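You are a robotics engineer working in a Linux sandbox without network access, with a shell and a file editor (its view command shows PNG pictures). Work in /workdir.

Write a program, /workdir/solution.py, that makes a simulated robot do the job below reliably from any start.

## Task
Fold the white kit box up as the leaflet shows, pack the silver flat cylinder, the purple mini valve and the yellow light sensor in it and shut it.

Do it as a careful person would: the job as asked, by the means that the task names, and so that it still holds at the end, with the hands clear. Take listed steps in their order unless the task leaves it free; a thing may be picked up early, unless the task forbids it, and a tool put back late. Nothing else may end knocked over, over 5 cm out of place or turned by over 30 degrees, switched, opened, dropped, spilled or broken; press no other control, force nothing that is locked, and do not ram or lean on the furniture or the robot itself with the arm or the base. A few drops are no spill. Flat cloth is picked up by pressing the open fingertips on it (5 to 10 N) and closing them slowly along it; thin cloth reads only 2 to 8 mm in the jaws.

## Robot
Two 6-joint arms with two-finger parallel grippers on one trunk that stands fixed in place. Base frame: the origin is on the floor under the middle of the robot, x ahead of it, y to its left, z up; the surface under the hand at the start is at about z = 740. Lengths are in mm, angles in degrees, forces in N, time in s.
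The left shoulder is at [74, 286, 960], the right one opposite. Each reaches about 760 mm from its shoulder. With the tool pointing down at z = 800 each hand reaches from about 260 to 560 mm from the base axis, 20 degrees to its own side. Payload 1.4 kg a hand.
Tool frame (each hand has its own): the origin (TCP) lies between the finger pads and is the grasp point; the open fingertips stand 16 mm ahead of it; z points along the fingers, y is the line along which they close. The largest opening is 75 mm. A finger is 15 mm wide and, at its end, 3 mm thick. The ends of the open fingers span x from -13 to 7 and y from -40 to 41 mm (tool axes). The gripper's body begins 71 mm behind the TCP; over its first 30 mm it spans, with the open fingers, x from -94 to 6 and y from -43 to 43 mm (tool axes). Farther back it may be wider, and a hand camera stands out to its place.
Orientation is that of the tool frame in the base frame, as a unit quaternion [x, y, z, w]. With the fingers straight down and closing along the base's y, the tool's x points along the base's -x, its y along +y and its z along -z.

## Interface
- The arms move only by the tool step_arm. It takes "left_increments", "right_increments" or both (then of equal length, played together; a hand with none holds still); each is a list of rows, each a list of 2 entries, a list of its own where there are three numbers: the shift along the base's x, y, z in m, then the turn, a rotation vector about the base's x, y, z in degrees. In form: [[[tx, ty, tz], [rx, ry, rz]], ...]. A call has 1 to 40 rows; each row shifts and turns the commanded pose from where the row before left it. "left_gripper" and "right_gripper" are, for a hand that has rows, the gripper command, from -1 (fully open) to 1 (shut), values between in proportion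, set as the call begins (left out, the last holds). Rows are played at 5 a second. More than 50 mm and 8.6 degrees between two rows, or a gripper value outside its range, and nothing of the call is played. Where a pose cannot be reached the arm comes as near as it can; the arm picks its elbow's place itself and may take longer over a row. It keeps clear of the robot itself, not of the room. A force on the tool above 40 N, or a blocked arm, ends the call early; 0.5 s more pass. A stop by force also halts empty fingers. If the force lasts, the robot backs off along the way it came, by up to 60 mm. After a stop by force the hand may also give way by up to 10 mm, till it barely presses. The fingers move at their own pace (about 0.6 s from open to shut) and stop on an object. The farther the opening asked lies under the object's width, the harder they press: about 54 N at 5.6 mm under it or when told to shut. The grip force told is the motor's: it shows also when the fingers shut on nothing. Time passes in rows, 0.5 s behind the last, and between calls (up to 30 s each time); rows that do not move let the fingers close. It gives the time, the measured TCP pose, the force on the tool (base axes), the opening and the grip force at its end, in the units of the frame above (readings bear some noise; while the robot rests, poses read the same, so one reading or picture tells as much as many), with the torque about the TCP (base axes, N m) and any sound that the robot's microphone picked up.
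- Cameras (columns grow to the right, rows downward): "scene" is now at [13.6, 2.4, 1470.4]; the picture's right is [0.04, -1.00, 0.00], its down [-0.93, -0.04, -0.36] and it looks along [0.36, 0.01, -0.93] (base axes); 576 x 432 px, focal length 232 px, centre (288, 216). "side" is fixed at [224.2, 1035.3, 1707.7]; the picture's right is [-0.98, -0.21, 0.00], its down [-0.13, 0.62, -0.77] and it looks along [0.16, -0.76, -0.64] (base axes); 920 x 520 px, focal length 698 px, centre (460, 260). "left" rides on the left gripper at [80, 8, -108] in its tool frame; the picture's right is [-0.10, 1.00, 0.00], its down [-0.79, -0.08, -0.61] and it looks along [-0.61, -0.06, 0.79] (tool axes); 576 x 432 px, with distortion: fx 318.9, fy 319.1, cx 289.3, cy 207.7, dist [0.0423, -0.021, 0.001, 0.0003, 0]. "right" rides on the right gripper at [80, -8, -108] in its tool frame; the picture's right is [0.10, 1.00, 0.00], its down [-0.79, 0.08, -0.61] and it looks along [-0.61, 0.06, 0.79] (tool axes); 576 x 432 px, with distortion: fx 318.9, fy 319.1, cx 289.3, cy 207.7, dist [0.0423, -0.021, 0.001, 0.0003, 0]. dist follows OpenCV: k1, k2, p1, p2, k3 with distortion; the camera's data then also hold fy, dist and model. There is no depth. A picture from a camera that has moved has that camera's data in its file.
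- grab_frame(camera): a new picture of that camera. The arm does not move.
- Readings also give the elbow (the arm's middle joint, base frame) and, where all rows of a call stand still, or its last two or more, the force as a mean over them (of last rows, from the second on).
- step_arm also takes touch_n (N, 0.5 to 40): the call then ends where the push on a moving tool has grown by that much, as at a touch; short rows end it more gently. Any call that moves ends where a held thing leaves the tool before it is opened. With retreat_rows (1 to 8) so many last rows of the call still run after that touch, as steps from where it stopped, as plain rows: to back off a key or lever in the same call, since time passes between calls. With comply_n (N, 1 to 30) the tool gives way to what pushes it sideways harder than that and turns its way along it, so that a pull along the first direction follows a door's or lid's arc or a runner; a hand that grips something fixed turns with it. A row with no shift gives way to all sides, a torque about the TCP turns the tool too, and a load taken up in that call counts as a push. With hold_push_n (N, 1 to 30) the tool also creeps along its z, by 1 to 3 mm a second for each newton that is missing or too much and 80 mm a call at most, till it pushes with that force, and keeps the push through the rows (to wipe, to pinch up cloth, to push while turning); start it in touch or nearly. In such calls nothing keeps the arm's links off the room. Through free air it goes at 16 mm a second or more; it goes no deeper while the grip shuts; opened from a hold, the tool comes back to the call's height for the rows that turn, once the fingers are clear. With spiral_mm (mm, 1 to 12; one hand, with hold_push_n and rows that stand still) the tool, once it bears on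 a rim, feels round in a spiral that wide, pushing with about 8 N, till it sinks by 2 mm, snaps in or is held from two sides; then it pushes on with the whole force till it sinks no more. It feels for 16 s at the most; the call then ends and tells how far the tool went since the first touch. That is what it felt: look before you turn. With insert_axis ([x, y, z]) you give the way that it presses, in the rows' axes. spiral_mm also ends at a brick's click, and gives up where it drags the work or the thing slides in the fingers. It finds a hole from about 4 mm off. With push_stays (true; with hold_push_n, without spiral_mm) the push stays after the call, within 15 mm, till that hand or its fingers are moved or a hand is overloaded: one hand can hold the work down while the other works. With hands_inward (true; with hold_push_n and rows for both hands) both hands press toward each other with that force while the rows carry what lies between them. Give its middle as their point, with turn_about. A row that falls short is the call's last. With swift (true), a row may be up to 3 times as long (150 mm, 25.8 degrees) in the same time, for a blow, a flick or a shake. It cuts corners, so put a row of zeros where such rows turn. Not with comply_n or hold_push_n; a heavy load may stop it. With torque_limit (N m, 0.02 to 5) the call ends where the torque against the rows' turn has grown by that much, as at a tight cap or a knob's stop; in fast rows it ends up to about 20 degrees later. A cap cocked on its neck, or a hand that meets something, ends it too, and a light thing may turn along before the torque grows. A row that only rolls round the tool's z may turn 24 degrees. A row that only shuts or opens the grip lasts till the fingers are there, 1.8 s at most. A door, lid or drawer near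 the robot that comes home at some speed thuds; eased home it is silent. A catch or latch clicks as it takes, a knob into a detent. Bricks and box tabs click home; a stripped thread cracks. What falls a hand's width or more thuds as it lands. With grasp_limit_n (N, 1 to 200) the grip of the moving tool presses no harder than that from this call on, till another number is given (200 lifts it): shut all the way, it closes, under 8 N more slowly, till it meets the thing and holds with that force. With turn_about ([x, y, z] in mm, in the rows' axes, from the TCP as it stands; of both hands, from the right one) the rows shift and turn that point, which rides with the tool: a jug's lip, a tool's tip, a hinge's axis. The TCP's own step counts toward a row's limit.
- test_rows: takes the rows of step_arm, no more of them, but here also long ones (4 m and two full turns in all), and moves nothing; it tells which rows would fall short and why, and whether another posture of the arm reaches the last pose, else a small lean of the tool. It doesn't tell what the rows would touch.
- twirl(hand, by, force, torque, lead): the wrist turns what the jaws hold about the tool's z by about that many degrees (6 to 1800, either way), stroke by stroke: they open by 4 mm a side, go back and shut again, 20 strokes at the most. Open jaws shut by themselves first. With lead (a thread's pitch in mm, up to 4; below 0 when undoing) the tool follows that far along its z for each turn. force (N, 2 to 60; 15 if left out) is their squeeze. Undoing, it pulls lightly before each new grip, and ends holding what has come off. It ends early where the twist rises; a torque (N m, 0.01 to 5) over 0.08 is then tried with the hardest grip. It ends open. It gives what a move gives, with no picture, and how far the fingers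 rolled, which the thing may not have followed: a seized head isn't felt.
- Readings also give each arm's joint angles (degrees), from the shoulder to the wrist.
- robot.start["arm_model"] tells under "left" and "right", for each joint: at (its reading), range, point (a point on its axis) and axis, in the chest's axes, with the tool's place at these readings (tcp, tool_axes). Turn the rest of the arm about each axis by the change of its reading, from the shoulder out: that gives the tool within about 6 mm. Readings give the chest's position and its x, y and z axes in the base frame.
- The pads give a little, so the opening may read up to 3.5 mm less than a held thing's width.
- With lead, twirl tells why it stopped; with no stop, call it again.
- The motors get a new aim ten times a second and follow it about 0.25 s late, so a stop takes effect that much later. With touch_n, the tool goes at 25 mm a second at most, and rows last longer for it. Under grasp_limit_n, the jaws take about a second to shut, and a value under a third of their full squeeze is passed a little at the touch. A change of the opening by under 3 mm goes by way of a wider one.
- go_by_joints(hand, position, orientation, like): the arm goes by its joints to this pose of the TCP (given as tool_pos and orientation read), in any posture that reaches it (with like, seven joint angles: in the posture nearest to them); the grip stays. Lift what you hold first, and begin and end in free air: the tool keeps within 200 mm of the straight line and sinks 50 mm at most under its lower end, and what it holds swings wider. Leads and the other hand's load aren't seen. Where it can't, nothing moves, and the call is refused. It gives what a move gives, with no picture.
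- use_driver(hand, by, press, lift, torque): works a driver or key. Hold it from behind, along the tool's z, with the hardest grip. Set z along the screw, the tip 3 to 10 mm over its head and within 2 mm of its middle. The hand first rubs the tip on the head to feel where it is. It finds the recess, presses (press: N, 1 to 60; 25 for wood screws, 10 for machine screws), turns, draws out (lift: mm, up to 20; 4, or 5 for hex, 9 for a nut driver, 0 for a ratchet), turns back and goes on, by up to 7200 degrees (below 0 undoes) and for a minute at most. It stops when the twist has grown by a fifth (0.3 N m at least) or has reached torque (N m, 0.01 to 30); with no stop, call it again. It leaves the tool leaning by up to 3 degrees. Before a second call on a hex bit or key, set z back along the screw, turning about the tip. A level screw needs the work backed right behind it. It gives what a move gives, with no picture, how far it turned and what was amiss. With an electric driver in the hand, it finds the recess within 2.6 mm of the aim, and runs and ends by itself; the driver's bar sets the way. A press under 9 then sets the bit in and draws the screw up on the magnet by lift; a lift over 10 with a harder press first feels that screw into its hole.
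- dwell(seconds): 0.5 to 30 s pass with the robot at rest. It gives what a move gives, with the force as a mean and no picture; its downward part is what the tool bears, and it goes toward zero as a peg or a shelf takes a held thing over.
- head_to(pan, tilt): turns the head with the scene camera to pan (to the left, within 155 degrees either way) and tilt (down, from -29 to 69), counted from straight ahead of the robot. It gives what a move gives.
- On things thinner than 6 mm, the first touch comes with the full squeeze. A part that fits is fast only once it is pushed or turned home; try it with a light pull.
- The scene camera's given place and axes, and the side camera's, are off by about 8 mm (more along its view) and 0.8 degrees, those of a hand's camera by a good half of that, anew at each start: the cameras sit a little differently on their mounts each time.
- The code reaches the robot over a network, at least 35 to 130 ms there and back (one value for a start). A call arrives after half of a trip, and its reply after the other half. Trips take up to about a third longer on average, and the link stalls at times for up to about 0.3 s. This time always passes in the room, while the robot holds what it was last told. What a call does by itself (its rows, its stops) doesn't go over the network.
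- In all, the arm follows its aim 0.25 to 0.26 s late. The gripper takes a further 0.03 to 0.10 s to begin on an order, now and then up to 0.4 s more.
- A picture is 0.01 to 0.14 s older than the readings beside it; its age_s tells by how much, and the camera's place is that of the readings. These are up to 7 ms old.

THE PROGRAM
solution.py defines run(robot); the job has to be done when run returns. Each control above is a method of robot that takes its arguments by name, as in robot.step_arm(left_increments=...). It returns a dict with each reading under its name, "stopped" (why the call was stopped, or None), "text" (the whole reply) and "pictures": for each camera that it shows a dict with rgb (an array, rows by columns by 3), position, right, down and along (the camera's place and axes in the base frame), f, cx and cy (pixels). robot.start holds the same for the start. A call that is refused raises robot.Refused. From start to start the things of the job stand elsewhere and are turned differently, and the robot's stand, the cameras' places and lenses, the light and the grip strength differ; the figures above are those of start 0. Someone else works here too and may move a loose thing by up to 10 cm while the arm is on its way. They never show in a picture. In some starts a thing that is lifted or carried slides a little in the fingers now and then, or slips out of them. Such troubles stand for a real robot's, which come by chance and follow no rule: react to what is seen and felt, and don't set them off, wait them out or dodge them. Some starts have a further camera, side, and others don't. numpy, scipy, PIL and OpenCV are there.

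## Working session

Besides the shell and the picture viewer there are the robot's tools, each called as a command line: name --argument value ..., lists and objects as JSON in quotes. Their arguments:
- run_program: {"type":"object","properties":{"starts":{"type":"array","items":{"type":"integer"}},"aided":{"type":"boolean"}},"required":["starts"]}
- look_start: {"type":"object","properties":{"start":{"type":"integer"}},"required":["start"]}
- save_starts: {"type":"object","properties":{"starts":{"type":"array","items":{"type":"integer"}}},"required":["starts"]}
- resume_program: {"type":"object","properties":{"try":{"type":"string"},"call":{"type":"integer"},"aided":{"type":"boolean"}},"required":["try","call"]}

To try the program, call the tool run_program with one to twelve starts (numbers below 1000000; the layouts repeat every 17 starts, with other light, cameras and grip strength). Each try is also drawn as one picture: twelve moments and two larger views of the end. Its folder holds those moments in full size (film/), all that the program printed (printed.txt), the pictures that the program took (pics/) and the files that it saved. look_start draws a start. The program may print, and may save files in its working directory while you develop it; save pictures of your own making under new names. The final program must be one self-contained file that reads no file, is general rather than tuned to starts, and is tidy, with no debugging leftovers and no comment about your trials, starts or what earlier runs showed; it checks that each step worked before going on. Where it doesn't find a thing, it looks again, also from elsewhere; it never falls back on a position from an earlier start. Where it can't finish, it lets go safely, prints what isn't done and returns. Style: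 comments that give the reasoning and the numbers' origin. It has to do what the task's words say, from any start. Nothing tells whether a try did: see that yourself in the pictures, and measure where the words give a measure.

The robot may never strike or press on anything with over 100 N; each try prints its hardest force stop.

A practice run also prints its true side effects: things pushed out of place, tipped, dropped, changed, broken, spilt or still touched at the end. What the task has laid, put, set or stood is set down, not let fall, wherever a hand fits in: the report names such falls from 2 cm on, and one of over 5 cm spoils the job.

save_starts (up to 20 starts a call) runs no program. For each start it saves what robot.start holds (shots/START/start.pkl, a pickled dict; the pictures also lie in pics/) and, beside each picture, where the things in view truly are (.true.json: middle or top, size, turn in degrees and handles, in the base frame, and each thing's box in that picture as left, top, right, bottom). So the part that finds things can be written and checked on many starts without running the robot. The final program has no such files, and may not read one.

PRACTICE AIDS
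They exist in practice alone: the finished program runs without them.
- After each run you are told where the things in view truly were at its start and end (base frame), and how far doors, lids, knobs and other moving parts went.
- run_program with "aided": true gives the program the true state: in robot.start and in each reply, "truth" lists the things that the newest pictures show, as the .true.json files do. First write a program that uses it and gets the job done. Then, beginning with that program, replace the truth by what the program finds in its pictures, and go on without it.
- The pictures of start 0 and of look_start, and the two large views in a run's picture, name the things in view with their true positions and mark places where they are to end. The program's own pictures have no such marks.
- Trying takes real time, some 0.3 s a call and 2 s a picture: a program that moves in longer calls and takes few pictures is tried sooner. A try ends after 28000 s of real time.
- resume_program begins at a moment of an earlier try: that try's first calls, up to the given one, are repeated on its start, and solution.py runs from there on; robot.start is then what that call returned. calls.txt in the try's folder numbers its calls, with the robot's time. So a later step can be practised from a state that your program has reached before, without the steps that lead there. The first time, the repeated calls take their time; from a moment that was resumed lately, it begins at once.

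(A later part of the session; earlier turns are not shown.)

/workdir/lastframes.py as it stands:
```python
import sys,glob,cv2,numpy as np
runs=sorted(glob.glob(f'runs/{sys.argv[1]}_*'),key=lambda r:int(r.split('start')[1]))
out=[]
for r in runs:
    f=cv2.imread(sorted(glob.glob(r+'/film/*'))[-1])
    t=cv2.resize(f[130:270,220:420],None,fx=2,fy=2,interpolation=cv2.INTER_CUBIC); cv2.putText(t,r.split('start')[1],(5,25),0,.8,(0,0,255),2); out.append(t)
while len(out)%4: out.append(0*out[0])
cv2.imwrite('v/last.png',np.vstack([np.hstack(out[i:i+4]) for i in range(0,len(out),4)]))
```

run_program --starts '[114,115,118,119,120,121,123,124,125,126,127,128]' --aided false

```text
start 114: the program ran to its end; ended at 1381 s after 575 calls; force stops 2, the hardest at 40 N; side effects: none; picture: runs/074_start114/film.png
truly, at the start (base frame, mm): white kit box middle [368.0, -83.0, 741.0], turned 25.0 degrees; silver flat cylinder middle [475.0, 228.0, 749.0], turned 171.0 degrees; white kit box inside top [367.0, -82.0, 743.0], turned 25.0 degrees; purple mini valve middle [423.0, -385.0, 749.0], turned 94.0 degrees; yellow light sensor middle [324.0, -333.0, 749.0], turned 62.0 degrees; white kit box lid middle [280.0, 103.0, 741.0], turned to -0.0 degrees (shut 90.0, open 0.0); white kit box back wall middle [323.0, 12.0, 741.0], turned to -0.0 degrees (shut 90.0, open 0.0); white kit box left lid wing middle [183.0, 61.0, 741.0], turned to 0.0 degrees (shut 90.0, open 0.0); white kit box left back ear middle [219.0, -37.0, 741.0], turned to 0.0 degrees (shut 90.0, open 0.0); white kit box lid flap middle [239.0, 190.0, 741.0], turned to 0.0 degrees (shut 90.0, open 0.0); white kit box right lid wing middle [374.0, 151.0, 741.0], turned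 to 0.0 degrees (shut 90.0, open 0.0); white kit box left front ear middle [309.0, -230.0, 741.0], turned to -0.0 degrees (shut 90.0, open 0.0); white kit box right back ear middle [428.0, 61.0, 741.0], turned to 0.0 degrees (shut 90.0, open 0.0); white kit box left side middle [263.0, -133.0, 741.0], turned to 0.0 degrees (shut 90.0, open 0.0); white kit box front wall middle [413.0, -179.0, 741.0], turned to -0.0 degrees (shut 90.0, open 0.0); white kit box wall top middle [425.0, -204.0, 741.0], turned to -0.0 degrees (shut 90.0, open 0.0)
truly, at the end (base frame, mm): white kit box middle [414.0, -99.0, 741.0], turned 17.0 degrees; silver flat cylinder middle [409.0, -79.0, 752.0], turned 109.0 degrees; white kit box inside top [413.0, -97.0, 743.0], turned 17.0 degrees; purple mini valve middle [455.0, -88.0, 752.0], turned 108.0 degrees; yellow light sensor middle [367.0, -105.0, 752.0], turned 108.0 degrees
truly, parts that move: white kit box lid turns from 90 (shut) to 0 (open) degrees: -0 at the start, -1.9 to 93.2 on the way, 93.2 at the end; white kit box back wall turns from 90 (shut) to 0 (open) degrees: -0 at the start, -0.4 to 90.6 on the way, 89.4 at the end; white kit box left lid wing turns from 90 (shut) to 0 (open) degrees: 0 at the start, 0 to 150.4 on the way, 89.2 at the end; white kit box left back ear turns from 90 (shut) to 0 (open) degrees: 0 at the start, -29 to 155.3 on the way, 89.5 at the end; white kit box lid flap turns from 90 (shut) to 0 (open) degrees: 0 at the start, -50 to 115.5 on the way, 86.9 at the end; white kit box right lid wing turns from 90 (shut) to 0 (open) degrees: 0 at the start, -0.4 to 151.3 on the way, 89.5 at the end; white kit box left front ear turns from 90 (shut) to 0 (open) degrees: -0 at the start, -29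 to 155.7 on the way, 89.6 at the end; white kit box right back ear turns from 90 (shut) to 0 (open) degrees: 0 at the start, -13.6 to 154.4 on the way, 89.6 at the end
Beginning the step anew: stopped in row 4 (left hand): the force on the tool passed its limit at 40 N (the readings are from after the stop); the commanded pose is now the measured one.
Beginning the step anew: stopped in row 5 (right hand): the force on the tool passed its limit at 40 N (the readings are from after the stop); the commanded pose is now the measured one.

start 115: the program ran to its end; ended at 1302 s after 533 calls; force stops 0; side effects: none; picture: runs/074_start115/film.png
truly, at the start (base frame, mm): white kit box middle [363.0, -124.0, 741.0], turned -13.0 degrees; silver flat cylinder middle [399.0, 359.0, 749.0], turned 74.0 degrees; white kit box inside top [363.0, -122.0, 743.0], turned -13.0 degrees; purple mini valve middle [303.0, -345.0, 749.0], turned -53.0 degrees; yellow light sensor middle [538.0, -354.0, 749.0], turned 138.0 degrees; white kit box wall top middle [333.0, -254.0, 741.0], turned to -0.0 degrees (shut 90.0, open 0.0); white kit box inner wall middle [327.0, -280.0, 741.0], turned to 0.0 degrees (shut 90.0, open 0.0); white kit box front wall middle [339.0, -227.0, 741.0], turned to -0.0 degrees (shut 90.0, open 0.0); white kit box left back ear middle [274.0, 5.0, 741.0], turned to 0.0 degrees (shut 90.0, open 0.0); white kit box left lid wing middle [308.0, 104.0, 741.0], turned to 0.0 degrees (shut 90.0, open 0.0); white kit box left front ear middle [226.0, -202.0, 741.0], turned to -0.0 degrees (shut 90.0, open 0.0); white kit box back wall middle [387.0, -21.0, 741.0], turned to -0.0 degrees (shut 90.0, open 0.0); white kit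 box lid middle [410.0, 77.0, 741.0], turned to 0.0 degrees (shut 90.0, open 0.0); white kit box right front ear middle [451.0, -255.0, 741.0], turned to -0.0 degrees (shut 90.0, open 0.0); white kit box left side middle [250.0, -98.0, 741.0], turned to 0.0 degrees (shut 90.0, open 0.0); white kit box lid flap middle [432.0, 170.0, 741.0], turned to 0.0 degrees (shut 90.0, open 0.0)
truly, at the end (base frame, mm): white kit box middle [411.0, -105.0, 741.0], turned 16.0 degrees; silver flat cylinder middle [414.0, -115.0, 752.0], turned -72.0 degrees; white kit box inside top [411.0, -104.0, 743.0], turned 16.0 degrees; purple mini valve middle [452.0, -92.0, 752.0], turned 106.0 degrees; yellow light sensor middle [370.0, -131.0, 752.0], turned 108.0 degrees
truly, parts that move: white kit box wall top turns from 90 (shut) to 0 (open) degrees: -0 at the start, -0.1 to 98.4 on the way, 80.8 at the end; white kit box inner wall turns from 90 (shut) to 0 (open) degrees: 0 at the start, -0.1 to 109 on the way, 98.3 at the end; white kit box front wall turns from 90 (shut) to 0 (open) degrees: -0 at the start, -0 to 90.7 on the way, 89.5 at the end; white kit box left back ear turns from 90 (shut) to 0 (open) degrees: 0 at the start, -27.5 to 155.2 on the way, 89.8 at the end; white kit box left lid wing turns from 90 (shut) to 0 (open) degrees: 0 at the start, 0 to 150.8 on the way, 90 at the end; white kit box left front ear turns from 90 (shut) to 0 (open) degrees: -0 at the start, -27.6 to 155.4 on the way, 89.6 at the end; white kit box back wall turns from 90 (shut) to 0 (open) degrees: -0 at the start, -0.6 to 90.5 on the way, 89.9 at the end; white kit box lid turns from 90 (shut) to 0 (open) degrees: 0 at the start, -2 to 92.8 on the way, 92.8 at the end

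start 118: the program ran to its end; ended at 1319 s after 549 calls; force stops 0; side effects: none; picture: runs/074_start118/film.png
truly, at the start (base frame, mm): white kit box middle [479.0, -164.0, 741.0], turned 7.0 degrees; silver flat cylinder middle [405.0, 323.0, 749.0], turned -18.0 degrees; white kit box inside top [479.0, -163.0, 743.0], turned 7.0 degrees; purple mini valve middle [364.0, -378.0, 749.0], turned 179.0 degrees; yellow light sensor middle [327.0, -501.0, 749.0], turned -94.0 degrees; white kit box left lid wing middle [350.0, 31.0, 741.0], turned to 0.0 degrees (shut 90.0, open 0.0); white kit box left front ear middle [377.0, -285.0, 741.0], turned to -0.0 degrees (shut 90.0, open 0.0); white kit box left back ear middle [352.0, -73.0, 741.0], turned to 0.0 degrees (shut 90.0, open 0.0); white kit box left side middle [364.0, -178.0, 741.0], turned to 0.0 degrees (shut 90.0, open 0.0); white kit box lid middle [455.0, 40.0, 741.0], turned to 0.0 degrees (shut 90.0, open 0.0); white kit box back wall middle [467.0, -59.0, 741.0], turned to -0.0 degrees (shut 90.0, open 0.0); white kit box front wall middle [491.0, -269.0, 741.0], turned to -0.0 degrees (shut 90.0, open 0.0); white kit box wall top middle [494.0, -297.0, 741.0], turned to -0.0 degrees (shut 90.0, open 0.0); white kit box lid flap middle [444.0, 136.0, 741.0], turned to 0.0 degrees (shut 90.0, open 0.0); white kit box inner wall middle [498.0, -323.0, 741.0], turned to 0.0 degrees (shut 90.0, open 0.0); white kit box right lid wing middle [559.0, 56.0, 741.0], turned to 0.0 degrees (shut 90.0, open 0.0)
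truly, at the end (base frame, mm): white kit box middle [416.0, -103.0, 741.0], turned 16.0 degrees; silver flat cylinder middle [417.0, -99.0, 752.0], turned -74.0 degrees; white kit box inside top [416.0, -102.0, 743.0], turned 16.0 degrees; purple mini valve middle [457.0, -91.0, 752.0], turned -74.0 degrees; yellow light sensor middle [372.0, -112.0, 752.0], turned 106.0 degrees
truly, parts that move: white kit box left lid wing turns from 90 (shut) to 0 (open) degrees: 0 at the start, 0 to 151.3 on the way, 90.3 at the end; white kit box left front ear turns from 90 (shut) to 0 (open) degrees: -0 at the start, -27.9 to 155.3 on the way, 89.6 at the end; white kit box left back ear turns from 90 (shut) to 0 (open) degrees: 0 at the start, -27.9 to 154.4 on the way, 90.3 at the end; white kit box left side turns from 90 (shut) to 0 (open) degrees: 0 at the start, 0 to 146.7 on the way, 89.7 at the end; white kit box lid turns from 90 (shut) to 0 (open) degrees: 0 at the start, -2.1 to 93 on the way, 93 at the end; white kit box back wall turns from 90 (shut) to 0 (open) degrees: -0 at the start, -1.1 to 90.5 on the way, 89.5 at the end; white kit box front wall turns from 90 (shut) to 0 (open) degrees: -0 at the start, -0.1 to 90.7 on the way, 89.5 at the end; white kit box wall top turns from 90 (shut) to 0 (open) degrees: -0 at the start, -0.1 to 98.5 on the way, 80.6 at the end

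start 119: the program ran to its end; ended at 1255 s after 504 calls; force stops 0; side effects: none; picture: runs/074_start119/film.png
truly, at the start (base frame, mm): white kit box middle [336.0, -121.0, 741.0], turned -1.0 degrees; silver flat cylinder middle [525.0, 406.0, 749.0], turned 67.0 degrees; white kit box inside top [336.0, -119.0, 743.0], turned -1.0 degrees; purple mini valve middle [571.0, -339.0, 749.0], turned -53.0 degrees; yellow light sensor middle [548.0, -484.0, 749.0], turned 134.0 degrees; white kit box left back ear middle [223.0, -14.0, 741.0], turned to 0.0 degrees (shut 90.0, open 0.0); white kit box back wall middle [338.0, -15.0, 741.0], turned to -0.0 degrees (shut 90.0, open 0.0); white kit box left lid wing middle [234.0, 90.0, 741.0], turned to 0.0 degrees (shut 90.0, open 0.0); white kit box lid middle [340.0, 85.0, 741.0], turned to 0.0 degrees (shut 90.0, open 0.0); white kit box left side middle [221.0, -119.0, 741.0], turned to 0.0 degrees (shut 90.0, open 0.0); white kit box lid flap middle [341.0, 181.0, 741.0], turned to 0.0 degrees (shut 90.0, open 0.0); white kit box right back ear middle [453.0, -17.0, 741.0], turned to 0.0 degrees (shut 90.0, open 0.0); white kit box right lid wing middle [445.0, 87.0, 741.0], turned to 0.0 degrees (shut 90.0, open 0.0); white kit box right side middle [452.0, -123.0, 741.0], turned to 0.0 degrees (shut 90.0, open 0.0); white kit box left front ear middle [219.0, -227.0, 741.0], turned to -0.0 degrees (shut 90.0, open 0.0); white kit box front wall middle [335.0, -227.0, 741.0], turned to -0.0 degrees (shut 90.0, open 0.0)
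truly, at the end (base frame, mm): white kit box middle [412.0, -108.0, 741.0], turned 16.0 degrees; silver flat cylinder middle [413.0, -114.0, 752.0], turned -73.0 degrees; white kit box inside top [411.0, -107.0, 743.0], turned 16.0 degrees; purple mini valve middle [453.0, -95.0, 752.0], turned 105.0 degrees; yellow light sensor middle [374.0, -142.0, 752.0], turned -73.0 degrees
truly, parts that move: white kit box left back ear turns from 90 (shut) to 0 (open) degrees: 0 at the start, -31.9 to 155.5 on the way, 89.7 at the end; white kit box back wall turns from 90 (shut) to 0 (open) degrees: -0 at the start, -0.6 to 90.6 on the way, 87.6 at the end; white kit box left lid wing turns from 90 (shut) to 0 (open) degrees: 0 at the start, 0 to 151.4 on the way, 89.8 at the end; white kit box lid turns from 90 (shut) to 0 (open) degrees: 0 at the start, -1.7 to 95 on the way, 94.9 at the end; white kit box left side turns from 90 (shut) to 0 (open) degrees: 0 at the start, 0 to 147.6 on the way, 89.7 at the end; white kit box lid flap turns from 90 (shut) to 0 (open) degrees: 0 at the start, -50.4 to 111.1 on the way, 84.7 at the end; white kit box right back ear turns from 90 (shut) to 0 (open) degrees: 0 at the start, -14.5 to 154.9 on the way, 89.7 at the end; white kit box right lid wing turns from 90 (shut) to 0 (open) degrees: 0 at the start, -0.8 to 151.1 on the way, 90.1 at the end

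start 120: the program ran to its end; ended at 1357 s after 551 calls; force stops 1, the hardest at 40 N; side effects: purple mini valve was let fall 2 cm into its place; picture: runs/074_start120/film.png
truly, at the start (base frame, mm): white kit box middle [361.0, -165.0, 741.0], turned 17.0 degrees; silver flat cylinder middle [340.0, 213.0, 749.0], turned -105.0 degrees; white kit box inside top [361.0, -163.0, 743.0], turned 17.0 degrees; purple mini valve middle [221.0, -440.0, 749.0], turned -33.0 degrees; yellow light sensor middle [432.0, -480.0, 749.0], turned 3.0 degrees; white kit box back wall middle [331.0, -63.0, 741.0], turned to -0.0 degrees (shut 90.0, open 0.0); white kit box lid middle [302.0, 33.0, 741.0], turned to 0.0 degrees (shut 90.0, open 0.0); white kit box left lid wing middle [200.0, 5.0, 741.0], turned to 0.0 degrees (shut 90.0, open 0.0); white kit box left back ear middle [220.0, -97.0, 741.0], turned to 0.0 degrees (shut 90.0, open 0.0); white kit box lid flap middle [274.0, 125.0, 741.0], turned to 0.0 degrees (shut 90.0, open 0.0); white kit box left front ear middle [282.0, -301.0, 741.0], turned to -0.0 degrees (shut 90.0, open 0.0); white kit box right lid wing middle [402.0, 66.0, 741.0], turned to 0.0 degrees (shut 90.0, open 0.0); white kit box left side middle [251.0, -198.0, 741.0], turned to 0.0 degrees (shut 90.0, open 0.0); white kit box right back ear middle [441.0, -30.0, 741.0], turned to 0.0 degrees (shut 90.0, open 0.0); white kit box front wall middle [392.0, -266.0, 741.0], turned to -0.0 degrees (shut 90.0, open 0.0); white kit box wall top middle [400.0, -292.0, 741.0], turned to -0.0 degrees (shut 90.0, open 0.0)
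truly, at the end (base frame, mm): white kit box middle [421.0, -108.0, 741.0], turned 17.0 degrees; silver flat cylinder middle [419.0, -100.0, 752.0], turned -71.0 degrees; white kit box inside top [420.0, -106.0, 743.0], turned 17.0 degrees; purple mini valve middle [464.0, -113.0, 752.0], turned -74.0 degrees; yellow light sensor middle [372.0, -132.0, 752.0], turned -74.0 degrees
truly, parts that move: white kit box back wall turns from 90 (shut) to 0 (open) degrees: -0 at the start, -0.9 to 90.5 on the way, 87.5 at the end; white kit box lid turns from 90 (shut) to 0 (open) degrees: 0 at the start, -2 to 95 on the way, 94.9 at the end; white kit box left lid wing turns from 90 (shut) to 0 (open) degrees: 0 at the start, 0 to 150.7 on the way, 89.9 at the end; white kit box left back ear turns from 90 (shut) to 0 (open) degrees: 0 at the start, -29.5 to 155.2 on the way, 89.5 at the end; white kit box lid flap turns from 90 (shut) to 0 (open) degrees: 0 at the start, -51.7 to 108.6 on the way, 84.7 at the end; white kit box left front ear turns from 90 (shut) to 0 (open) degrees: -0 at the start, -29.6 to 155.5 on the way, 89.6 at the end; white kit box right lid wing turns from 90 (shut) to 0 (open) degrees: 0 at the start, -0.5 to 150.9 on the way, 90 at the end; white kit box left side turns from 90 (shut) to 0 (open) degrees: 0 at the start, 0 to 147.1 on the way, 89.7 at the end
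Beginning the step anew: stopped in row 5 (right hand): the force on the tool passed its limit at 40 N (the readings are from after the stop); the commanded pose is now the measured one.

start 121: the program ran to its end; ended at 1370 s after 559 calls; force stops 0; side effects: none; picture: runs/074_start121/film.png
truly, at the start (base frame, mm): white kit box middle [390.0, -73.0, 741.0], turned -13.0 degrees; silver flat cylinder middle [456.0, 459.0, 749.0], turned -155.0 degrees; white kit box inside top [390.0, -72.0, 743.0], turned -13.0 degrees; purple mini valve middle [542.0, -310.0, 749.0], turned 167.0 degrees; yellow light sensor middle [410.0, -438.0, 749.0], turned -159.0 degrees; white kit box wall top middle [359.0, -203.0, 741.0], turned to -0.0 degrees (shut 90.0, open 0.0); white kit box inner wall middle [353.0, -229.0, 741.0], turned to 0.0 degrees (shut 90.0, open 0.0); white kit box front wall middle [366.0, -176.0, 741.0], turned to -0.0 degrees (shut 90.0, open 0.0); white kit box left back ear middle [301.0, 55.0, 741.0], turned to 0.0 degrees (shut 90.0, open 0.0); white kit box left lid wing middle [335.0, 154.0, 741.0], turned to 0.0 degrees (shut 90.0, open 0.0); white kit box back wall middle [414.0, 30.0, 741.0], turned to -0.0 degrees (shut 90.0, open 0.0); white kit box left front ear middle [253.0, -152.0, 741.0], turned to -0.0 degrees (shut 90.0, open 0.0); white kit box left side middle [277.0, -47.0, 741.0], turned to 0.0 degrees (shut 90.0, open 0.0); white kit box lid middle [437.0, 127.0, 741.0], turned to 0.0 degrees (shut 90.0, open 0.0); white kit box right front ear middle [478.0, -204.0, 741.0], turned to -0.0 degrees (shut 90.0, open 0.0); white kit box right side middle [502.0, -100.0, 741.0], turned to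 0.0 degrees (shut 90.0, open 0.0)
truly, at the end (base frame, mm): white kit box middle [411.0, -106.0, 741.0], turned 16.0 degrees; silver flat cylinder middle [407.0, -98.0, 752.0], turned 106.0 degrees; white kit box inside top [411.0, -104.0, 743.0], turned 16.0 degrees; purple mini valve middle [449.0, -94.0, 752.0], turned -74.0 degrees; yellow light sensor middle [368.0, -129.0, 752.0], turned -74.0 degrees
truly, parts that move: white kit box wall top turns from 90 (shut) to 0 (open) degrees: -0 at the start, -1.4 to 97.6 on the way, 81.7 at the end; white kit box inner wall turns from 90 (shut) to 0 (open) degrees: 0 at the start, -1 to 109.6 on the way, 97.4 at the end; white kit box front wall turns from 90 (shut) to 0 (open) degrees: -0 at the start, -0 to 90.6 on the way, 89.5 at the end; white kit box left back ear turns from 90 (shut) to 0 (open) degrees: 0 at the start, -27.1 to 155.4 on the way, 89.7 at the end; white kit box left lid wing turns from 90 (shut) to 0 (open) degrees: 0 at the start, 0 to 151.4 on the way, 89.4 at the end; white kit box back wall turns from 90 (shut) to 0 (open) degrees: -0 at the start, -0.8 to 90.6 on the way, 87.6 at the end; white kit box left front ear turns from 90 (shut) to 0 (open) degrees: -0 at the start, -27.1 to 155.6 on the way, 89.6 at the end; white kit box left side turns from 90 (shut) to 0 (open) degrees: 0 at the start, 0 to 145.8 on the way, 89.7 at the end

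start 123: the program ran to its end; ended at 1366 s after 550 calls; force stops 1, the hardest at 40 N; side effects: none; picture: runs/074_start123/film.png
truly, at the start (base frame, mm): white kit box middle [324.0, -35.0, 741.0], turned -157.0 degrees; silver flat cylinder middle [293.0, 281.0, 749.0], turned -16.0 degrees; white kit box inside top [325.0, -37.0, 743.0], turned -157.0 degrees; purple mini valve middle [448.0, -438.0, 749.0], turned -86.0 degrees; yellow light sensor middle [474.0, -546.0, 749.0], turned -90.0 degrees; white kit box right lid wing middle [311.0, -269.0, 741.0], turned to 0.0 degrees (shut 90.0, open 0.0); white kit box front wall middle [283.0, 62.0, 741.0], turned to -0.0 degrees (shut 90.0, open 0.0); white kit box wall top middle [272.0, 87.0, 741.0], turned to -0.0 degrees (shut 90.0, open 0.0); white kit box right back ear middle [260.0, -178.0, 741.0], turned to 0.0 degrees (shut 90.0, open 0.0); white kit box right front ear middle [176.0, 18.0, 741.0], turned to -0.0 degrees (shut 90.0, open 0.0); white kit box inner wall middle [261.0, 112.0, 741.0], turned to 0.0 degrees (shut 90.0, open 0.0); white kit box right side middle [218.0, -81.0, 741.0], turned to 0.0 degrees (shut 90.0, open 0.0); white kit box lid middle [406.0, -225.0, 741.0], turned to 0.0 degrees (shut 90.0, open 0.0); white kit box back wall middle [366.0, -132.0, 741.0], turned to -0.0 degrees (shut 90.0, open 0.0); white kit box left front ear middle [388.0, 109.0, 741.0], turned to -0.0 degrees (shut 90.0, open 0.0); white kit box left side middle [431.0, 11.0, 741.0], turned to 0.0 degrees (shut 90.0, open 0.0)
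truly, at the end (base frame, mm): white kit box middle [407.0, 96.0, 741.0], turned 162.0 degrees; silver flat cylinder middle [444.0, 73.0, 752.0], turned -108.0 degrees; white kit box inside top [406.0, 94.0, 743.0], turned 162.0 degrees; purple mini valve middle [361.0, 111.0, 752.0], turned 70.0 degrees; yellow light sensor middle [402.0, 91.0, 752.0], turned 73.0 degrees
truly, parts that move: white kit box right lid wing turns from 90 (shut) to 0 (open) degrees: 0 at the start, 0 to 150.6 on the way, 89.8 at the end; white kit box front wall turns from 90 (shut) to 0 (open) degrees: -0 at the start, -0.1 to 90.5 on the way, 89.4 at the end; white kit box wall top turns from 90 (shut) to 0 (open) degrees: -0 at the start, -0.1 to 97.9 on the way, 83.7 at the end; white kit box right back ear turns from 90 (shut) to 0 (open) degrees: 0 at the start, -27.9 to 155 on the way, 89.7 at the end; white kit box right front ear turns from 90 (shut) to 0 (open) degrees: -0 at the start, -27.9 to 154.8 on the way, 89.6 at the end; white kit box inner wall turns from 90 (shut) to 0 (open) degrees: 0 at the start, -0.1 to 110 on the way, 95.4 at the end; white kit box right side turns from 90 (shut) to 0 (open) degrees: 0 at the start, 0 to 146.1 on the way, 89.5 at the end; white kit box lid turns from 90 (shut) to 0 (open) degrees: 0 at the start, -1.4 to 92.5 on the way, 92.5 at the end
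Beginning the step anew: stopped in row 5 (left hand): the force on the tool passed its limit at 40 N (the readings are from after the stop); the commanded pose is now the measured one.

start 124: the program ran to its end; ended at 1368 s after 550 calls; force stops 0; side effects: none; picture: runs/074_start124/film.png
truly, at the start (base frame, mm): white kit box middle [493.0, -190.0, 741.0], turned -17.0 degrees; silver flat cylinder middle [338.0, 274.0, 749.0], turned -35.0 degrees; white kit box inside top [493.0, -188.0, 743.0], turned -17.0 degrees; purple mini valve middle [569.0, -447.0, 749.0], turned -62.0 degrees; yellow light sensor middle [373.0, -406.0, 749.0], turned -100.0 degrees; white kit box left front ear middle [351.0, -260.0, 741.0], turned to -0.0 degrees (shut 90.0, open 0.0); white kit box left back ear middle [412.0, -56.0, 741.0], turned to 0.0 degrees (shut 90.0, open 0.0); white kit box inner wall middle [447.0, -343.0, 741.0], turned to 0.0 degrees (shut 90.0, open 0.0); white kit box wall top middle [455.0, -318.0, 741.0], turned to -0.0 degrees (shut 90.0, open 0.0); white kit box front wall middle [463.0, -291.0, 741.0], turned to -0.0 degrees (shut 90.0, open 0.0); white kit box left side middle [382.0, -157.0, 741.0], turned to 0.0 degrees (shut 90.0, open 0.0); white kit box left lid wing middle [452.0, 41.0, 741.0], turned to 0.0 degrees (shut 90.0, open 0.0); white kit box back wall middle [523.0, -89.0, 741.0], turned to -0.0 degrees (shut 90.0, open 0.0); white kit box right front ear middle [573.0, -326.0, 741.0], turned to -0.0 degrees (shut 90.0, open 0.0); white kit box lid middle [552.0, 8.0, 741.0], turned to 0.0 degrees (shut 90.0, open 0.0); white kit box lid flap middle [579.0, 100.0, 741.0], turned to 0.0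 degrees (shut 90.0, open 0.0)
truly, at the end (base frame, mm): white kit box middle [410.0, -101.0, 741.0], turned 16.0 degrees; silver flat cylinder middle [411.0, -94.0, 752.0], turned -69.0 degrees; white kit box inside top [409.0, -100.0, 743.0], turned 16.0 degrees; purple mini valve middle [453.0, -88.0, 752.0], turned 107.0 degrees; yellow light sensor middle [366.0, -112.0, 752.0], turned 107.0 degrees
truly, parts that move: white kit box left front ear turns from 90 (shut) to 0 (open) degrees: -0 at the start, -26.1 to 155.6 on the way, 89.6 at the end; white kit box left back ear turns from 90 (shut) to 0 (open) degrees: 0 at the start, -26.1 to 155.3 on the way, 89.7 at the end; white kit box inner wall turns from 90 (shut) to 0 (open) degrees: 0 at the start, -0.7 to 108.6 on the way, 95.3 at the end; white kit box wall top turns from 90 (shut) to 0 (open) degrees: -0 at the start, -1.1 to 97.8 on the way, 83.9 at the end; white kit box front wall turns from 90 (shut) to 0 (open) degrees: -0 at the start, -0 to 90.6 on the way, 89.4 at the end; white kit box left side turns from 90 (shut) to 0 (open) degrees: 0 at the start, 0 to 145.5 on the way, 89.7 at the end; white kit box left lid wing turns from 90 (shut) to 0 (open) degrees: 0 at the start, 0 to 150.7 on the way, 89 at the end; white kit box back wall turns from 90 (shut) to 0 (open) degrees: -0 at the start, -0.8 to 90.6 on the way, 87.5 at the end

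start 125: the program ran to its end; ended at 1389 s after 565 calls; force stops 0; side effects: none; picture: runs/074_start125/film.png
truly, at the start (base frame, mm): white kit box middle [300.0, -13.0, 741.0], turned -24.0 degrees; silver flat cylinder middle [227.0, 378.0, 749.0], turned -116.0 degrees; white kit box inside top [301.0, -11.0, 743.0], turned -24.0 degrees; purple mini valve middle [503.0, -236.0, 749.0], turned -118.0 degrees; yellow light sensor middle [327.0, -366.0, 749.0], turned 58.0 degrees; white kit box right front ear middle [362.0, -158.0, 741.0], turned to -0.0 degrees (shut 90.0, open 0.0); white kit box back wall middle [343.0, 84.0, 741.0], turned to -0.0 degrees (shut 90.0, open 0.0); white kit box left back ear middle [238.0, 130.0, 741.0], turned to 0.0 degrees (shut 90.0, open 0.0); white kit box lid middle [384.0, 175.0, 741.0], turned to 0.0 degrees (shut 90.0, open 0.0); white kit box wall top middle [246.0, -135.0, 741.0], turned to -0.0 degrees (shut 90.0, open 0.0); white kit box front wall middle [257.0, -110.0, 741.0], turned to -0.0 degrees (shut 90.0, open 0.0); white kit box right side middle [406.0, -60.0, 741.0], turned to 0.0 degrees (shut 90.0, open 0.0); white kit box left lid wing middle [289.0, 221.0, 741.0], turned to 0.0 degrees (shut 90.0, open 0.0); white kit box inner wall middle [235.0, -159.0, 741.0], turned to 0.0 degrees (shut 90.0, open 0.0); white kit box right back ear middle [449.0, 36.0, 741.0], turned to 0.0 degrees (shut 90.0, open 0.0); white kit box left side middle [195.0, 34.0, 741.0], turned to 0.0 degrees (shut 90.0, open 0.0)
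truly, at the end (base frame, mm): white kit box middle [413.0, -101.0, 741.0], turned 17.0 degrees; silver flat cylinder middle [403.0, -77.0, 752.0], turned 108.0 degrees; white kit box inside top [412.0, -100.0, 743.0], turned 17.0 degrees; purple mini valve middle [455.0, -104.0, 752.0], turned -72.0 degrees; yellow light sensor middle [371.0, -127.0, 752.0], turned 108.0 degrees
truly, parts that move: white kit box right front ear turns from 90 (shut) to 0 (open) degrees: -0 at the start, -15.6 to 154.6 on the way, 89.6 at the end; white kit box back wall turns from 90 (shut) to 0 (open) degrees: -0 at the start, -0.8 to 90.6 on the way, 87.5 at the end; white kit box left back ear turns from 90 (shut) to 0 (open) degrees: 0 at the start, -26.7 to 155.2 on the way, 89.6 at the end; white kit box lid turns from 90 (shut) to 0 (open) degrees: 0 at the start, -2.3 to 95 on the way, 94.9 at the end; white kit box wall top turns from 90 (shut) to 0 (open) degrees: -0 at the start, -0.2 to 98.5 on the way, 84.9 at the end; white kit box front wall turns from 90 (shut) to 0 (open) degrees: -0 at the start, -0.1 to 90.7 on the way, 89.4 at the end; white kit box right side turns from 90 (shut) to 0 (open) degrees: 0 at the start, 0 to 141.8 on the way, 89.7 at the end; white kit box left lid wing turns from 90 (shut) to 0 (open) degrees: 0 at the start, 0 to 151.3 on the way, 89.2 at the end
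Beginning the step anew: stopped in row 18 (right hand): the held thing left the tool; the commanded pose is now the measured one.

start 126: the program ran to its end; ended at 1447 s after 596 calls; force stops 0; side effects: none; picture: runs/074_start126/film.png
truly, at the start (base frame, mm): white kit box middle [324.0, -52.0, 741.0], turned 33.0 degrees; silver flat cylinder middle [463.0, 328.0, 749.0], turned -22.0 degrees; white kit box inside top [323.0, -51.0, 743.0], turned 33.0 degrees; purple mini valve middle [412.0, -339.0, 749.0], turned 96.0 degrees; yellow light sensor middle [331.0, -421.0, 749.0], turned 110.0 degrees; white kit box back wall middle [267.0, 37.0, 741.0], turned to -0.0 degrees (shut 90.0, open 0.0); white kit box lid middle [213.0, 121.0, 741.0], turned to -0.0 degrees (shut 90.0, open 0.0); white kit box right back ear middle [365.0, 99.0, 741.0], turned to 0.0 degrees (shut 90.0, open 0.0); white kit box left back ear middle [170.0, -26.0, 741.0], turned to 0.0 degrees (shut 90.0, open 0.0); white kit box left front ear middle [285.0, -205.0, 741.0], turned to -0.0 degrees (shut 90.0, open 0.0); white kit box right lid wing middle [300.0, 181.0, 741.0], turned to 0.0 degrees (shut 90.0, open 0.0); white kit box left lid wing middle [122.0, 67.0, 741.0], turned to 0.0 degrees (shut 90.0, open 0.0); white kit box right side middle [422.0, 10.0, 741.0], turned to 0.0 degrees (shut 90.0, open 0.0); white kit box wall top middle [396.0, -164.0, 741.0], turned to -0.0 degrees (shut 90.0, open 0.0); white kit box inner wall middle [411.0, -187.0, 741.0], turned to -0.0 degrees (shut 90.0, open 0.0); white kit box front wall middle [381.0, -141.0, 741.0], turned to -0.0 degrees (shut 90.0, open 0.0)
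truly, at the end (base frame, mm): white kit box middle [408.0, -107.0, 741.0], turned 16.0 degrees; silver flat cylinder middle [408.0, -101.0, 752.0], turned -73.0 degrees; white kit box inside top [408.0, -105.0, 743.0], turned 16.0 degrees; purple mini valve middle [454.0, -108.0, 752.0], turned 107.0 degrees; yellow light sensor middle [367.0, -122.0, 752.0], turned -74.0 degrees
truly, parts that move: white kit box back wall turns from 90 (shut) to 0 (open) degrees: -0 at the start, -1.5 to 90.5 on the way, 87.5 at the end; white kit box lid turns from 90 (shut) to 0 (open) degrees: -0 at the start, -2 to 95 on the way, 94.9 at the end; white kit box right back ear turns from 90 (shut) to 0 (open) degrees: 0 at the start, -20.5 to 154.8 on the way, 89.5 at the end; white kit box left back ear turns from 90 (shut) to 0 (open) degrees: 0 at the start, -31 to 155 on the way, 89.4 at the end; white kit box left front ear turns from 90 (shut) to 0 (open) degrees: -0 at the start, -31 to 155.2 on the way, 89.6 at the end; white kit box right lid wing turns from 90 (shut) to 0 (open) degrees: 0 at the start, -0.6 to 151.4 on the way, 90.2 at the end; white kit box left lid wing turns from 90 (shut) to 0 (open) degrees: 0 at the start, 0 to 150.8 on the way, 90 at the end; white kit box right side turns from 90 (shut) to 0 (open) degrees: 0 at the start, 0 to 143.4 on the way, 89.7 at the end
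Beginning the step anew: stopped in row 7 (left hand): the arm was blocked; the commanded pose is now the measured one.

start 127: the program ran to its end; ended at 1359 s after 530 calls; force stops 0; side effects: none; picture: runs/074_start127/film.png
truly, at the start (base frame, mm): white kit box middle [514.0, 21.0, 741.0], turned 19.0 degrees; silver flat cylinder middle [426.0, 498.0, 749.0], turned 175.0 degrees; white kit box inside top [513.0, 23.0, 743.0], turned 19.0 degrees; purple mini valve middle [614.0, -292.0, 749.0], turned 3.0 degrees; yellow light sensor middle [417.0, -302.0, 749.0], turned 24.0 degrees; white kit box left front ear middle [439.0, -118.0, 741.0], turned to -0.0 degrees (shut 90.0, open 0.0); white kit box left side middle [404.0, -17.0, 741.0], turned to 0.0 degrees (shut 90.0, open 0.0); white kit box left back ear middle [370.0, 83.0, 741.0], turned to 0.0 degrees (shut 90.0, open 0.0); white kit box left lid wing middle [346.0, 185.0, 741.0], turned to 0.0 degrees (shut 90.0, open 0.0); white kit box lid middle [446.0, 216.0, 741.0], turned to 0.0 degrees (shut 90.0, open 0.0); white kit box back wall middle [479.0, 121.0, 741.0], turned to -0.0 degrees (shut 90.0, open 0.0); white kit box front wall middle [548.0, -79.0, 741.0], turned to -0.0 degrees (shut 90.0, open 0.0); white kit box wall top middle [557.0, -105.0, 741.0], turned to -0.0 degrees (shut 90.0, open 0.0); white kit box inner wall middle [566.0, -130.0, 741.0], turned to 0.0 degrees (shut 90.0, open 0.0); white kit box lid flap middle [415.0, 307.0, 741.0], turned to 0.0 degrees (shut 90.0, open 0.0); white kit box right lid wing middle [545.0, 253.0, 741.0], turned to 0.0 degrees (shut 90.0, open 0.0)
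truly, at the end (base frame, mm): white kit box middle [412.0, -106.0, 741.0], turned 16.0 degrees; silver flat cylinder middle [411.0, -96.0, 752.0], turned 104.0 degrees; white kit box inside top [412.0, -104.0, 743.0], turned 16.0 degrees; purple mini valve middle [457.0, -107.0, 752.0], turned 106.0 degrees; yellow light sensor middle [365.0, -112.0, 752.0], turned 106.0 degrees
truly, parts that move: white kit box left front ear turns from 90 (shut) to 0 (open) degrees: -0 at the start, -27.9 to 155.7 on the way, 89.6 at the end; white kit box left side turns from 90 (shut) to 0 (open) degrees: 0 at the start, 0 to 146.6 on the way, 89.7 at the end; white kit box left back ear turns from 90 (shut) to 0 (open) degrees: 0 at the start, -27.9 to 154.8 on the way, 89.7 at the end; white kit box left lid wing turns from 90 (shut) to 0 (open) degrees: 0 at the start, 0 to 150.9 on the way, 89.9 at the end; white kit box lid turns from 90 (shut) to 0 (open) degrees: 0 at the start, -1.5 to 95 on the way, 94.9 at the end; white kit box back wall turns from 90 (shut) to 0 (open) degrees: -0 at the start, -0.6 to 90.6 on the way, 87.5 at the end; white kit box front wall turns from 90 (shut) to 0 (open) degrees: -0 at the start, -0.1 to 90.7 on the way, 89.4 at the end; white kit box wall top turns from 90 (shut) to 0 (open) degrees: -0 at the start, -0.1 to 98.6 on the way, 83.5 at the end

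start 128: the program ran to its end; ended at 1434 s after 580 calls; force stops 0; side effects: none; picture: runs/074_start128/film.png
truly, at the start (base frame, mm): white kit box middle [349.0, -75.0, 741.0], turned 2.0 degrees; silver flat cylinder middle [301.0, 320.0, 749.0], turned -109.0 degrees; white kit box inside top [349.0, -74.0, 743.0], turned 2.0 degrees; purple mini valve middle [376.0, -560.0, 749.0], turned -61.0 degrees; yellow light sensor middle [538.0, -286.0, 749.0], turned 55.0 degrees; white kit box left back ear middle [230.0, 26.0, 741.0], turned to 0.0 degrees (shut 90.0, open 0.0); white kit box back wall middle [346.0, 30.0, 741.0], turned to -0.0 degrees (shut 90.0, open 0.0); white kit box left lid wing middle [237.0, 131.0, 741.0], turned to 0.0 degrees (shut 90.0, open 0.0); white kit box left side middle [233.0, -79.0, 741.0], turned to 0.0 degrees (shut 90.0, open 0.0); white kit box lid middle [343.0, 131.0, 741.0], turned to 0.0 degrees (shut 90.0, open 0.0); white kit box inner wall middle [354.0, -235.0, 741.0], turned to 0.0 degrees (shut 90.0, open 0.0); white kit box left front ear middle [237.0, -186.0, 741.0], turned to -0.0 degrees (shut 90.0, open 0.0); white kit box wall top middle [353.0, -209.0, 741.0], turned to -0.0 degrees (shut 90.0, open 0.0); white kit box front wall middle [352.0, -181.0, 741.0], turned to -0.0 degrees (shut 90.0, open 0.0); white kit box right back ear middle [461.0, 33.0, 741.0], turned to 0.0 degrees (shut 90.0, open 0.0); white kit box lid flap middle [340.0, 227.0, 741.0], turned to 0.0 degrees (shut 90.0, open 0.0)
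truly, at the end (base frame, mm): white kit box middle [415.0, -104.0, 741.0], turned 16.0 degrees; silver flat cylinder middle [358.0, -96.0, 752.0], turned 105.0 degrees; white kit box inside top [414.0, -102.0, 743.0], turned 16.0 degrees; purple mini valve middle [452.0, -90.0, 752.0], turned 105.0 degrees; yellow light sensor middle [407.0, -96.0, 752.0], turned 106.0 degrees
truly, parts that move: white kit box left back ear turns from 90 (shut) to 0 (open) degrees: 0 at the start, -32 to 155.2 on the way, 89.7 at the end; white kit box back wall turns from 90 (shut) to 0 (open) degrees: -0 at the start, -0.7 to 90.5 on the way, 87.6 at the end; white kit box left lid wing turns from 90 (shut) to 0 (open) degrees: 0 at the start, 0 to 151.4 on the way, 90.1 at the end; white kit box left side turns from 90 (shut) to 0 (open) degrees: 0 at the start, 0 to 147.6 on the way, 89.7 at the end; white kit box lid turns from 90 (shut) to 0 (open) degrees: 0 at the start, -1.8 to 94.9 on the way, 94.9 at the end; white kit box inner wall turns from 90 (shut) to 0 (open) degrees: 0 at the start, -0.1 to 109.6 on the way, 98.2 at the end; white kit box left front ear turns from 90 (shut) to 0 (open) degrees: -0 at the start, -32.1 to 155 on the way, 89.6 at the end; white kit box wall top turns from 90 (shut) to 0 (open) degrees: -0 at the start, -0.1 to 98.2 on the way, 80.8 at the end
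Beginning the step anew: the silver flat cylinder is held at a lean that does not suit the box.
```

```bash
cd /workdir && md5sum solution.py && cp solution.py /tmp/solution_074.py && cp -r src src_074 && python3 lastframes.py 074 && for r in runs/074_start*; do echo "== $r: $(cat $r/printed.txt | cut -c1-110 | tr '\n' '|')"; done
```

```text
7b7cf7eb51a05aa1ff01628edc3fb648  solution.py
== runs/074_start114: Beginning the step anew: stopped in row 4 (left hand): the force on the tool passed its limit at 40 N (the rea|Beginning the step anew: stopped in row 5 (right hand): the force on the tool passed its limit at 40 N (the re|
== runs/074_start115: 
== runs/074_start118: 
== runs/074_start119: 
== runs/074_start120: Beginning the step anew: stopped in row 5 (right hand): the force on the tool passed its limit at 40 N (the re|
== runs/074_start121: 
== runs/074_start123: Beginning the step anew: stopped in row 5 (left hand): the force on the tool passed its limit at 40 N (the rea|
== runs/074_start124: 
== runs/074_start125: Beginning the step anew: stopped in row 18 (right hand): the held thing left the tool; the commanded pose is n|
== runs/074_start126: Beginning the step anew: stopped in row 7 (left hand): the arm was blocked; the commanded pose is now the meas|
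== runs/074_start127: 
== runs/074_start128: Beginning the step anew: the silver flat cylinder is held at a lean that does not suit the box.|
```

View /workdir/v/last.png

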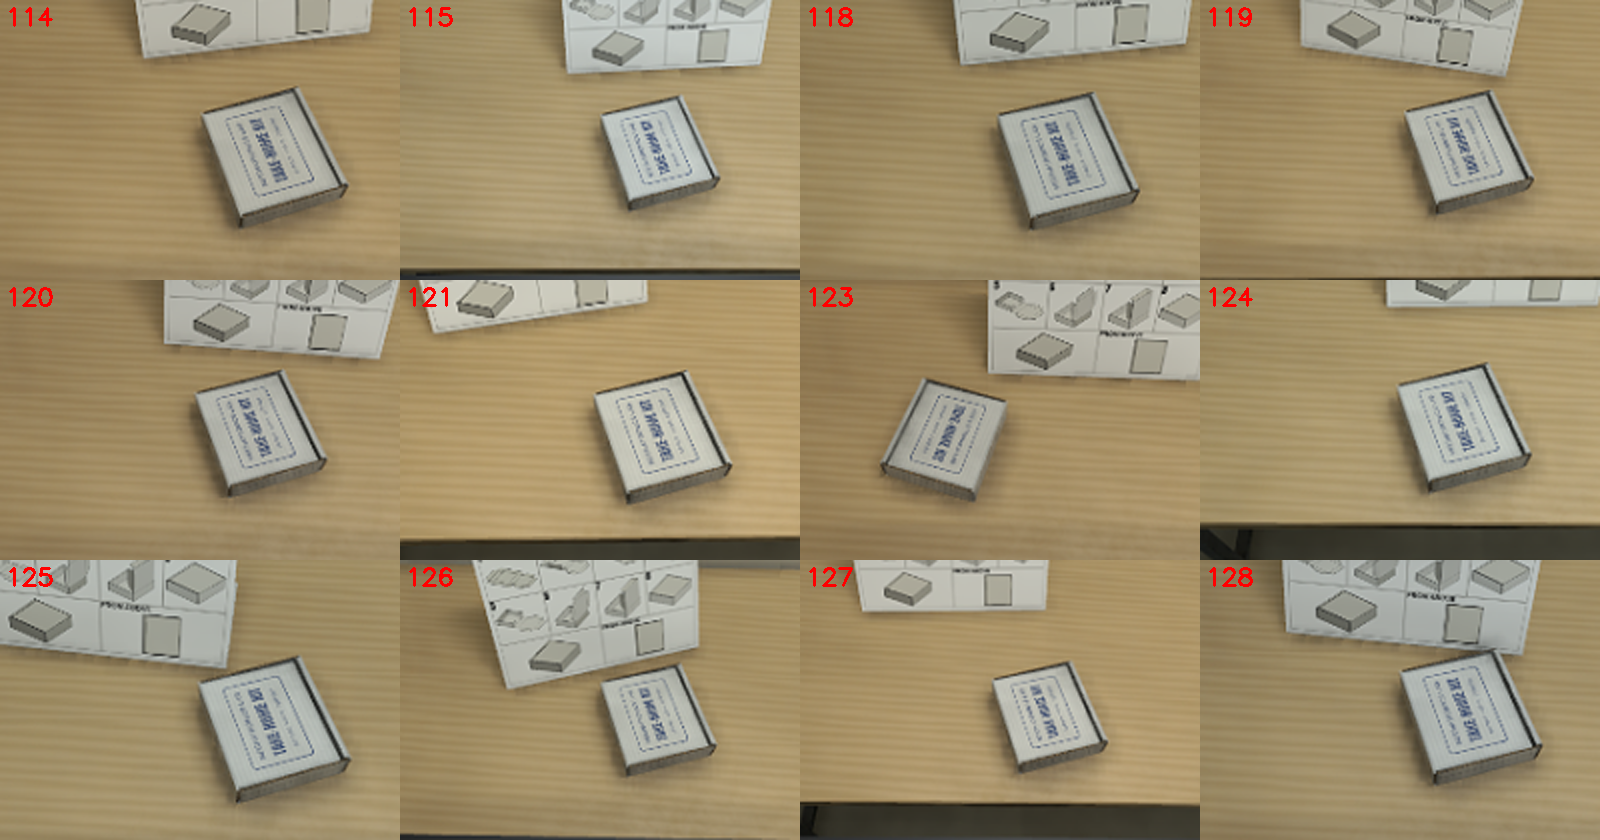

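```bash
cd /workdir && awk -v a=23 -v b=23 '/^STEP/{on=($2>=a && $2<=b)} on' runs/073_start103/log.txt | cut -c1-190 | head -50; echo; head -3 runs/074_start125/calls.txt | cut -c1-200; for s in 114 120 123 125 126; do echo "== $s ($(wc -l < runs/074_start$s/calls.txt) calls)"; grep -n -i -E 'stop|blocked|left the tool' runs/074_start$s/calls.txt | cut -c1-220 | head -8; done
```

```text
STEP 23 pack['purple mini valve'] call 489
 490 pack/locate:1510 l[-24 68 207] e[2 -1 3] F[0 0 -1] g75 ft 9 5 
 491 pack/locate:1510 l[-101 733 231] e[2 -1 1] F[0 0 -1] g75 ft 7 4 
 492 PART purple mini valve [218. -438. 144.] (221, -440, -33, 9)
 493 pack/pick:1533 r[-267 -292 55] e[-2 0 0] F[2 -2 3] g75 ft 8 6 
 494 PART purple mini valve [219. -440. 147.] (221, -440, -33, 9)
 495 pack/pick:1533 r[-283 -270 32] e[-1 2 0] F[0 -1 1] g49 ft 7 6 
 496 pack/pick:1533 r[-280 -274 32] e[2 -2 0] F[0 0 -1] g49 ft 6 4 
 497 pack/pick:1533 r[-282 -272 32] e[0 0 0] F[0 -1 1] g49 ft 6 6 
 498 pack/pick:1533 r[-286 -267 5] e[-5 5 5] F[0 0 -4] g49 ft 6 8 
 499 pack/pick:1533 r[-283 -271 9] e[-2 1 -1] F[0 0 1] g49 ft 6 5 
 500 pack/pick:1533 r[-283 -271 9] e[-2 2 0] F[0 -1 1] g27 ft 6 5 valve=(220,-441,-33,9,'tilt',1)
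 501 pack/pick:1533 r[-284 -270 25] e[-3 3 -5] F[2 -2 4] g27 ft 6 5 valve=(220,-440,-33,25,'tilt',1)
 502 pack/put:1539 r[-279 -276 86] e[2 -3 -4] F[0 0 2] g27 ft 5 4 valve=(226,-445,-33,86,'tilt',1)
 503 pack/put:1539 r[43 -19 54] e[-1 -4 -4] F[0 1 0] g27 ft 5 3 valve=(462,-110,-73,55,'tilt',1)
 504 pack/put:1539 r[42 -17 37] e[-2 -2 1] F[1 1 -1] g27 ft 4 4 valve=(461,-109,-73,38,'tilt',1)
 505 pack/put:1539 r[43 -17 37] e[-1 -2 2] F[1 2 -2] g27 ft 5 5 valve=(461,-108,-74,39,'tilt',1)
 506 pack/put:1539 r[44 -16 37] e[0 -1 2] F[1 2 -2] g27 ft 4 4 valve=(462,-107,-74,39)
 507 pack/put:1539 r[44 -16 38] e[0 -1 2] F[1 1 -3] g27 ft 4 12 box=(414,-102,16,1)
 508 pack/put:1539 r[44 -13 37] e[0 2 30] F[3 3 -10] g27 ft 4 21 valve=(462,-104,-74,39,'tilt',1) top=90 inner=90
 509 pack/put:1539 r[47 -12 38] e[3 3 1] F[-1 0 -1] g38 ft 4 5 box=(419,-102,17,1) cylinder=(418,-95,-73,12) valve=(462,-104,-74,12)
 510 pack/put:1539 r[43 -13 58] e[-1 2 -2] F[0 0 -1] g38 ft 5 4 
 511 pack:1542 r[43 -13 84] e[-1 2 -1] F[0 0 -1] g38 ft 4 3 
 512 pack:1543 r[43 -13 84] e[-1 2 -1] F[0 0 -1] g75 ft 5 5 
 513 PART purple mini valve [461.4 -100.6 108. ] (462, -104, -74, 12)
DONE 23 pack['purple mini valve']

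1 7.1 s step_arm
2 13.5 s step_arm
3 14.6 s head_to
== 114 (575 calls)
== 120 (551 calls)
== 123 (550 calls)
== 125 (565 calls)
== 126 (596 calls)
```

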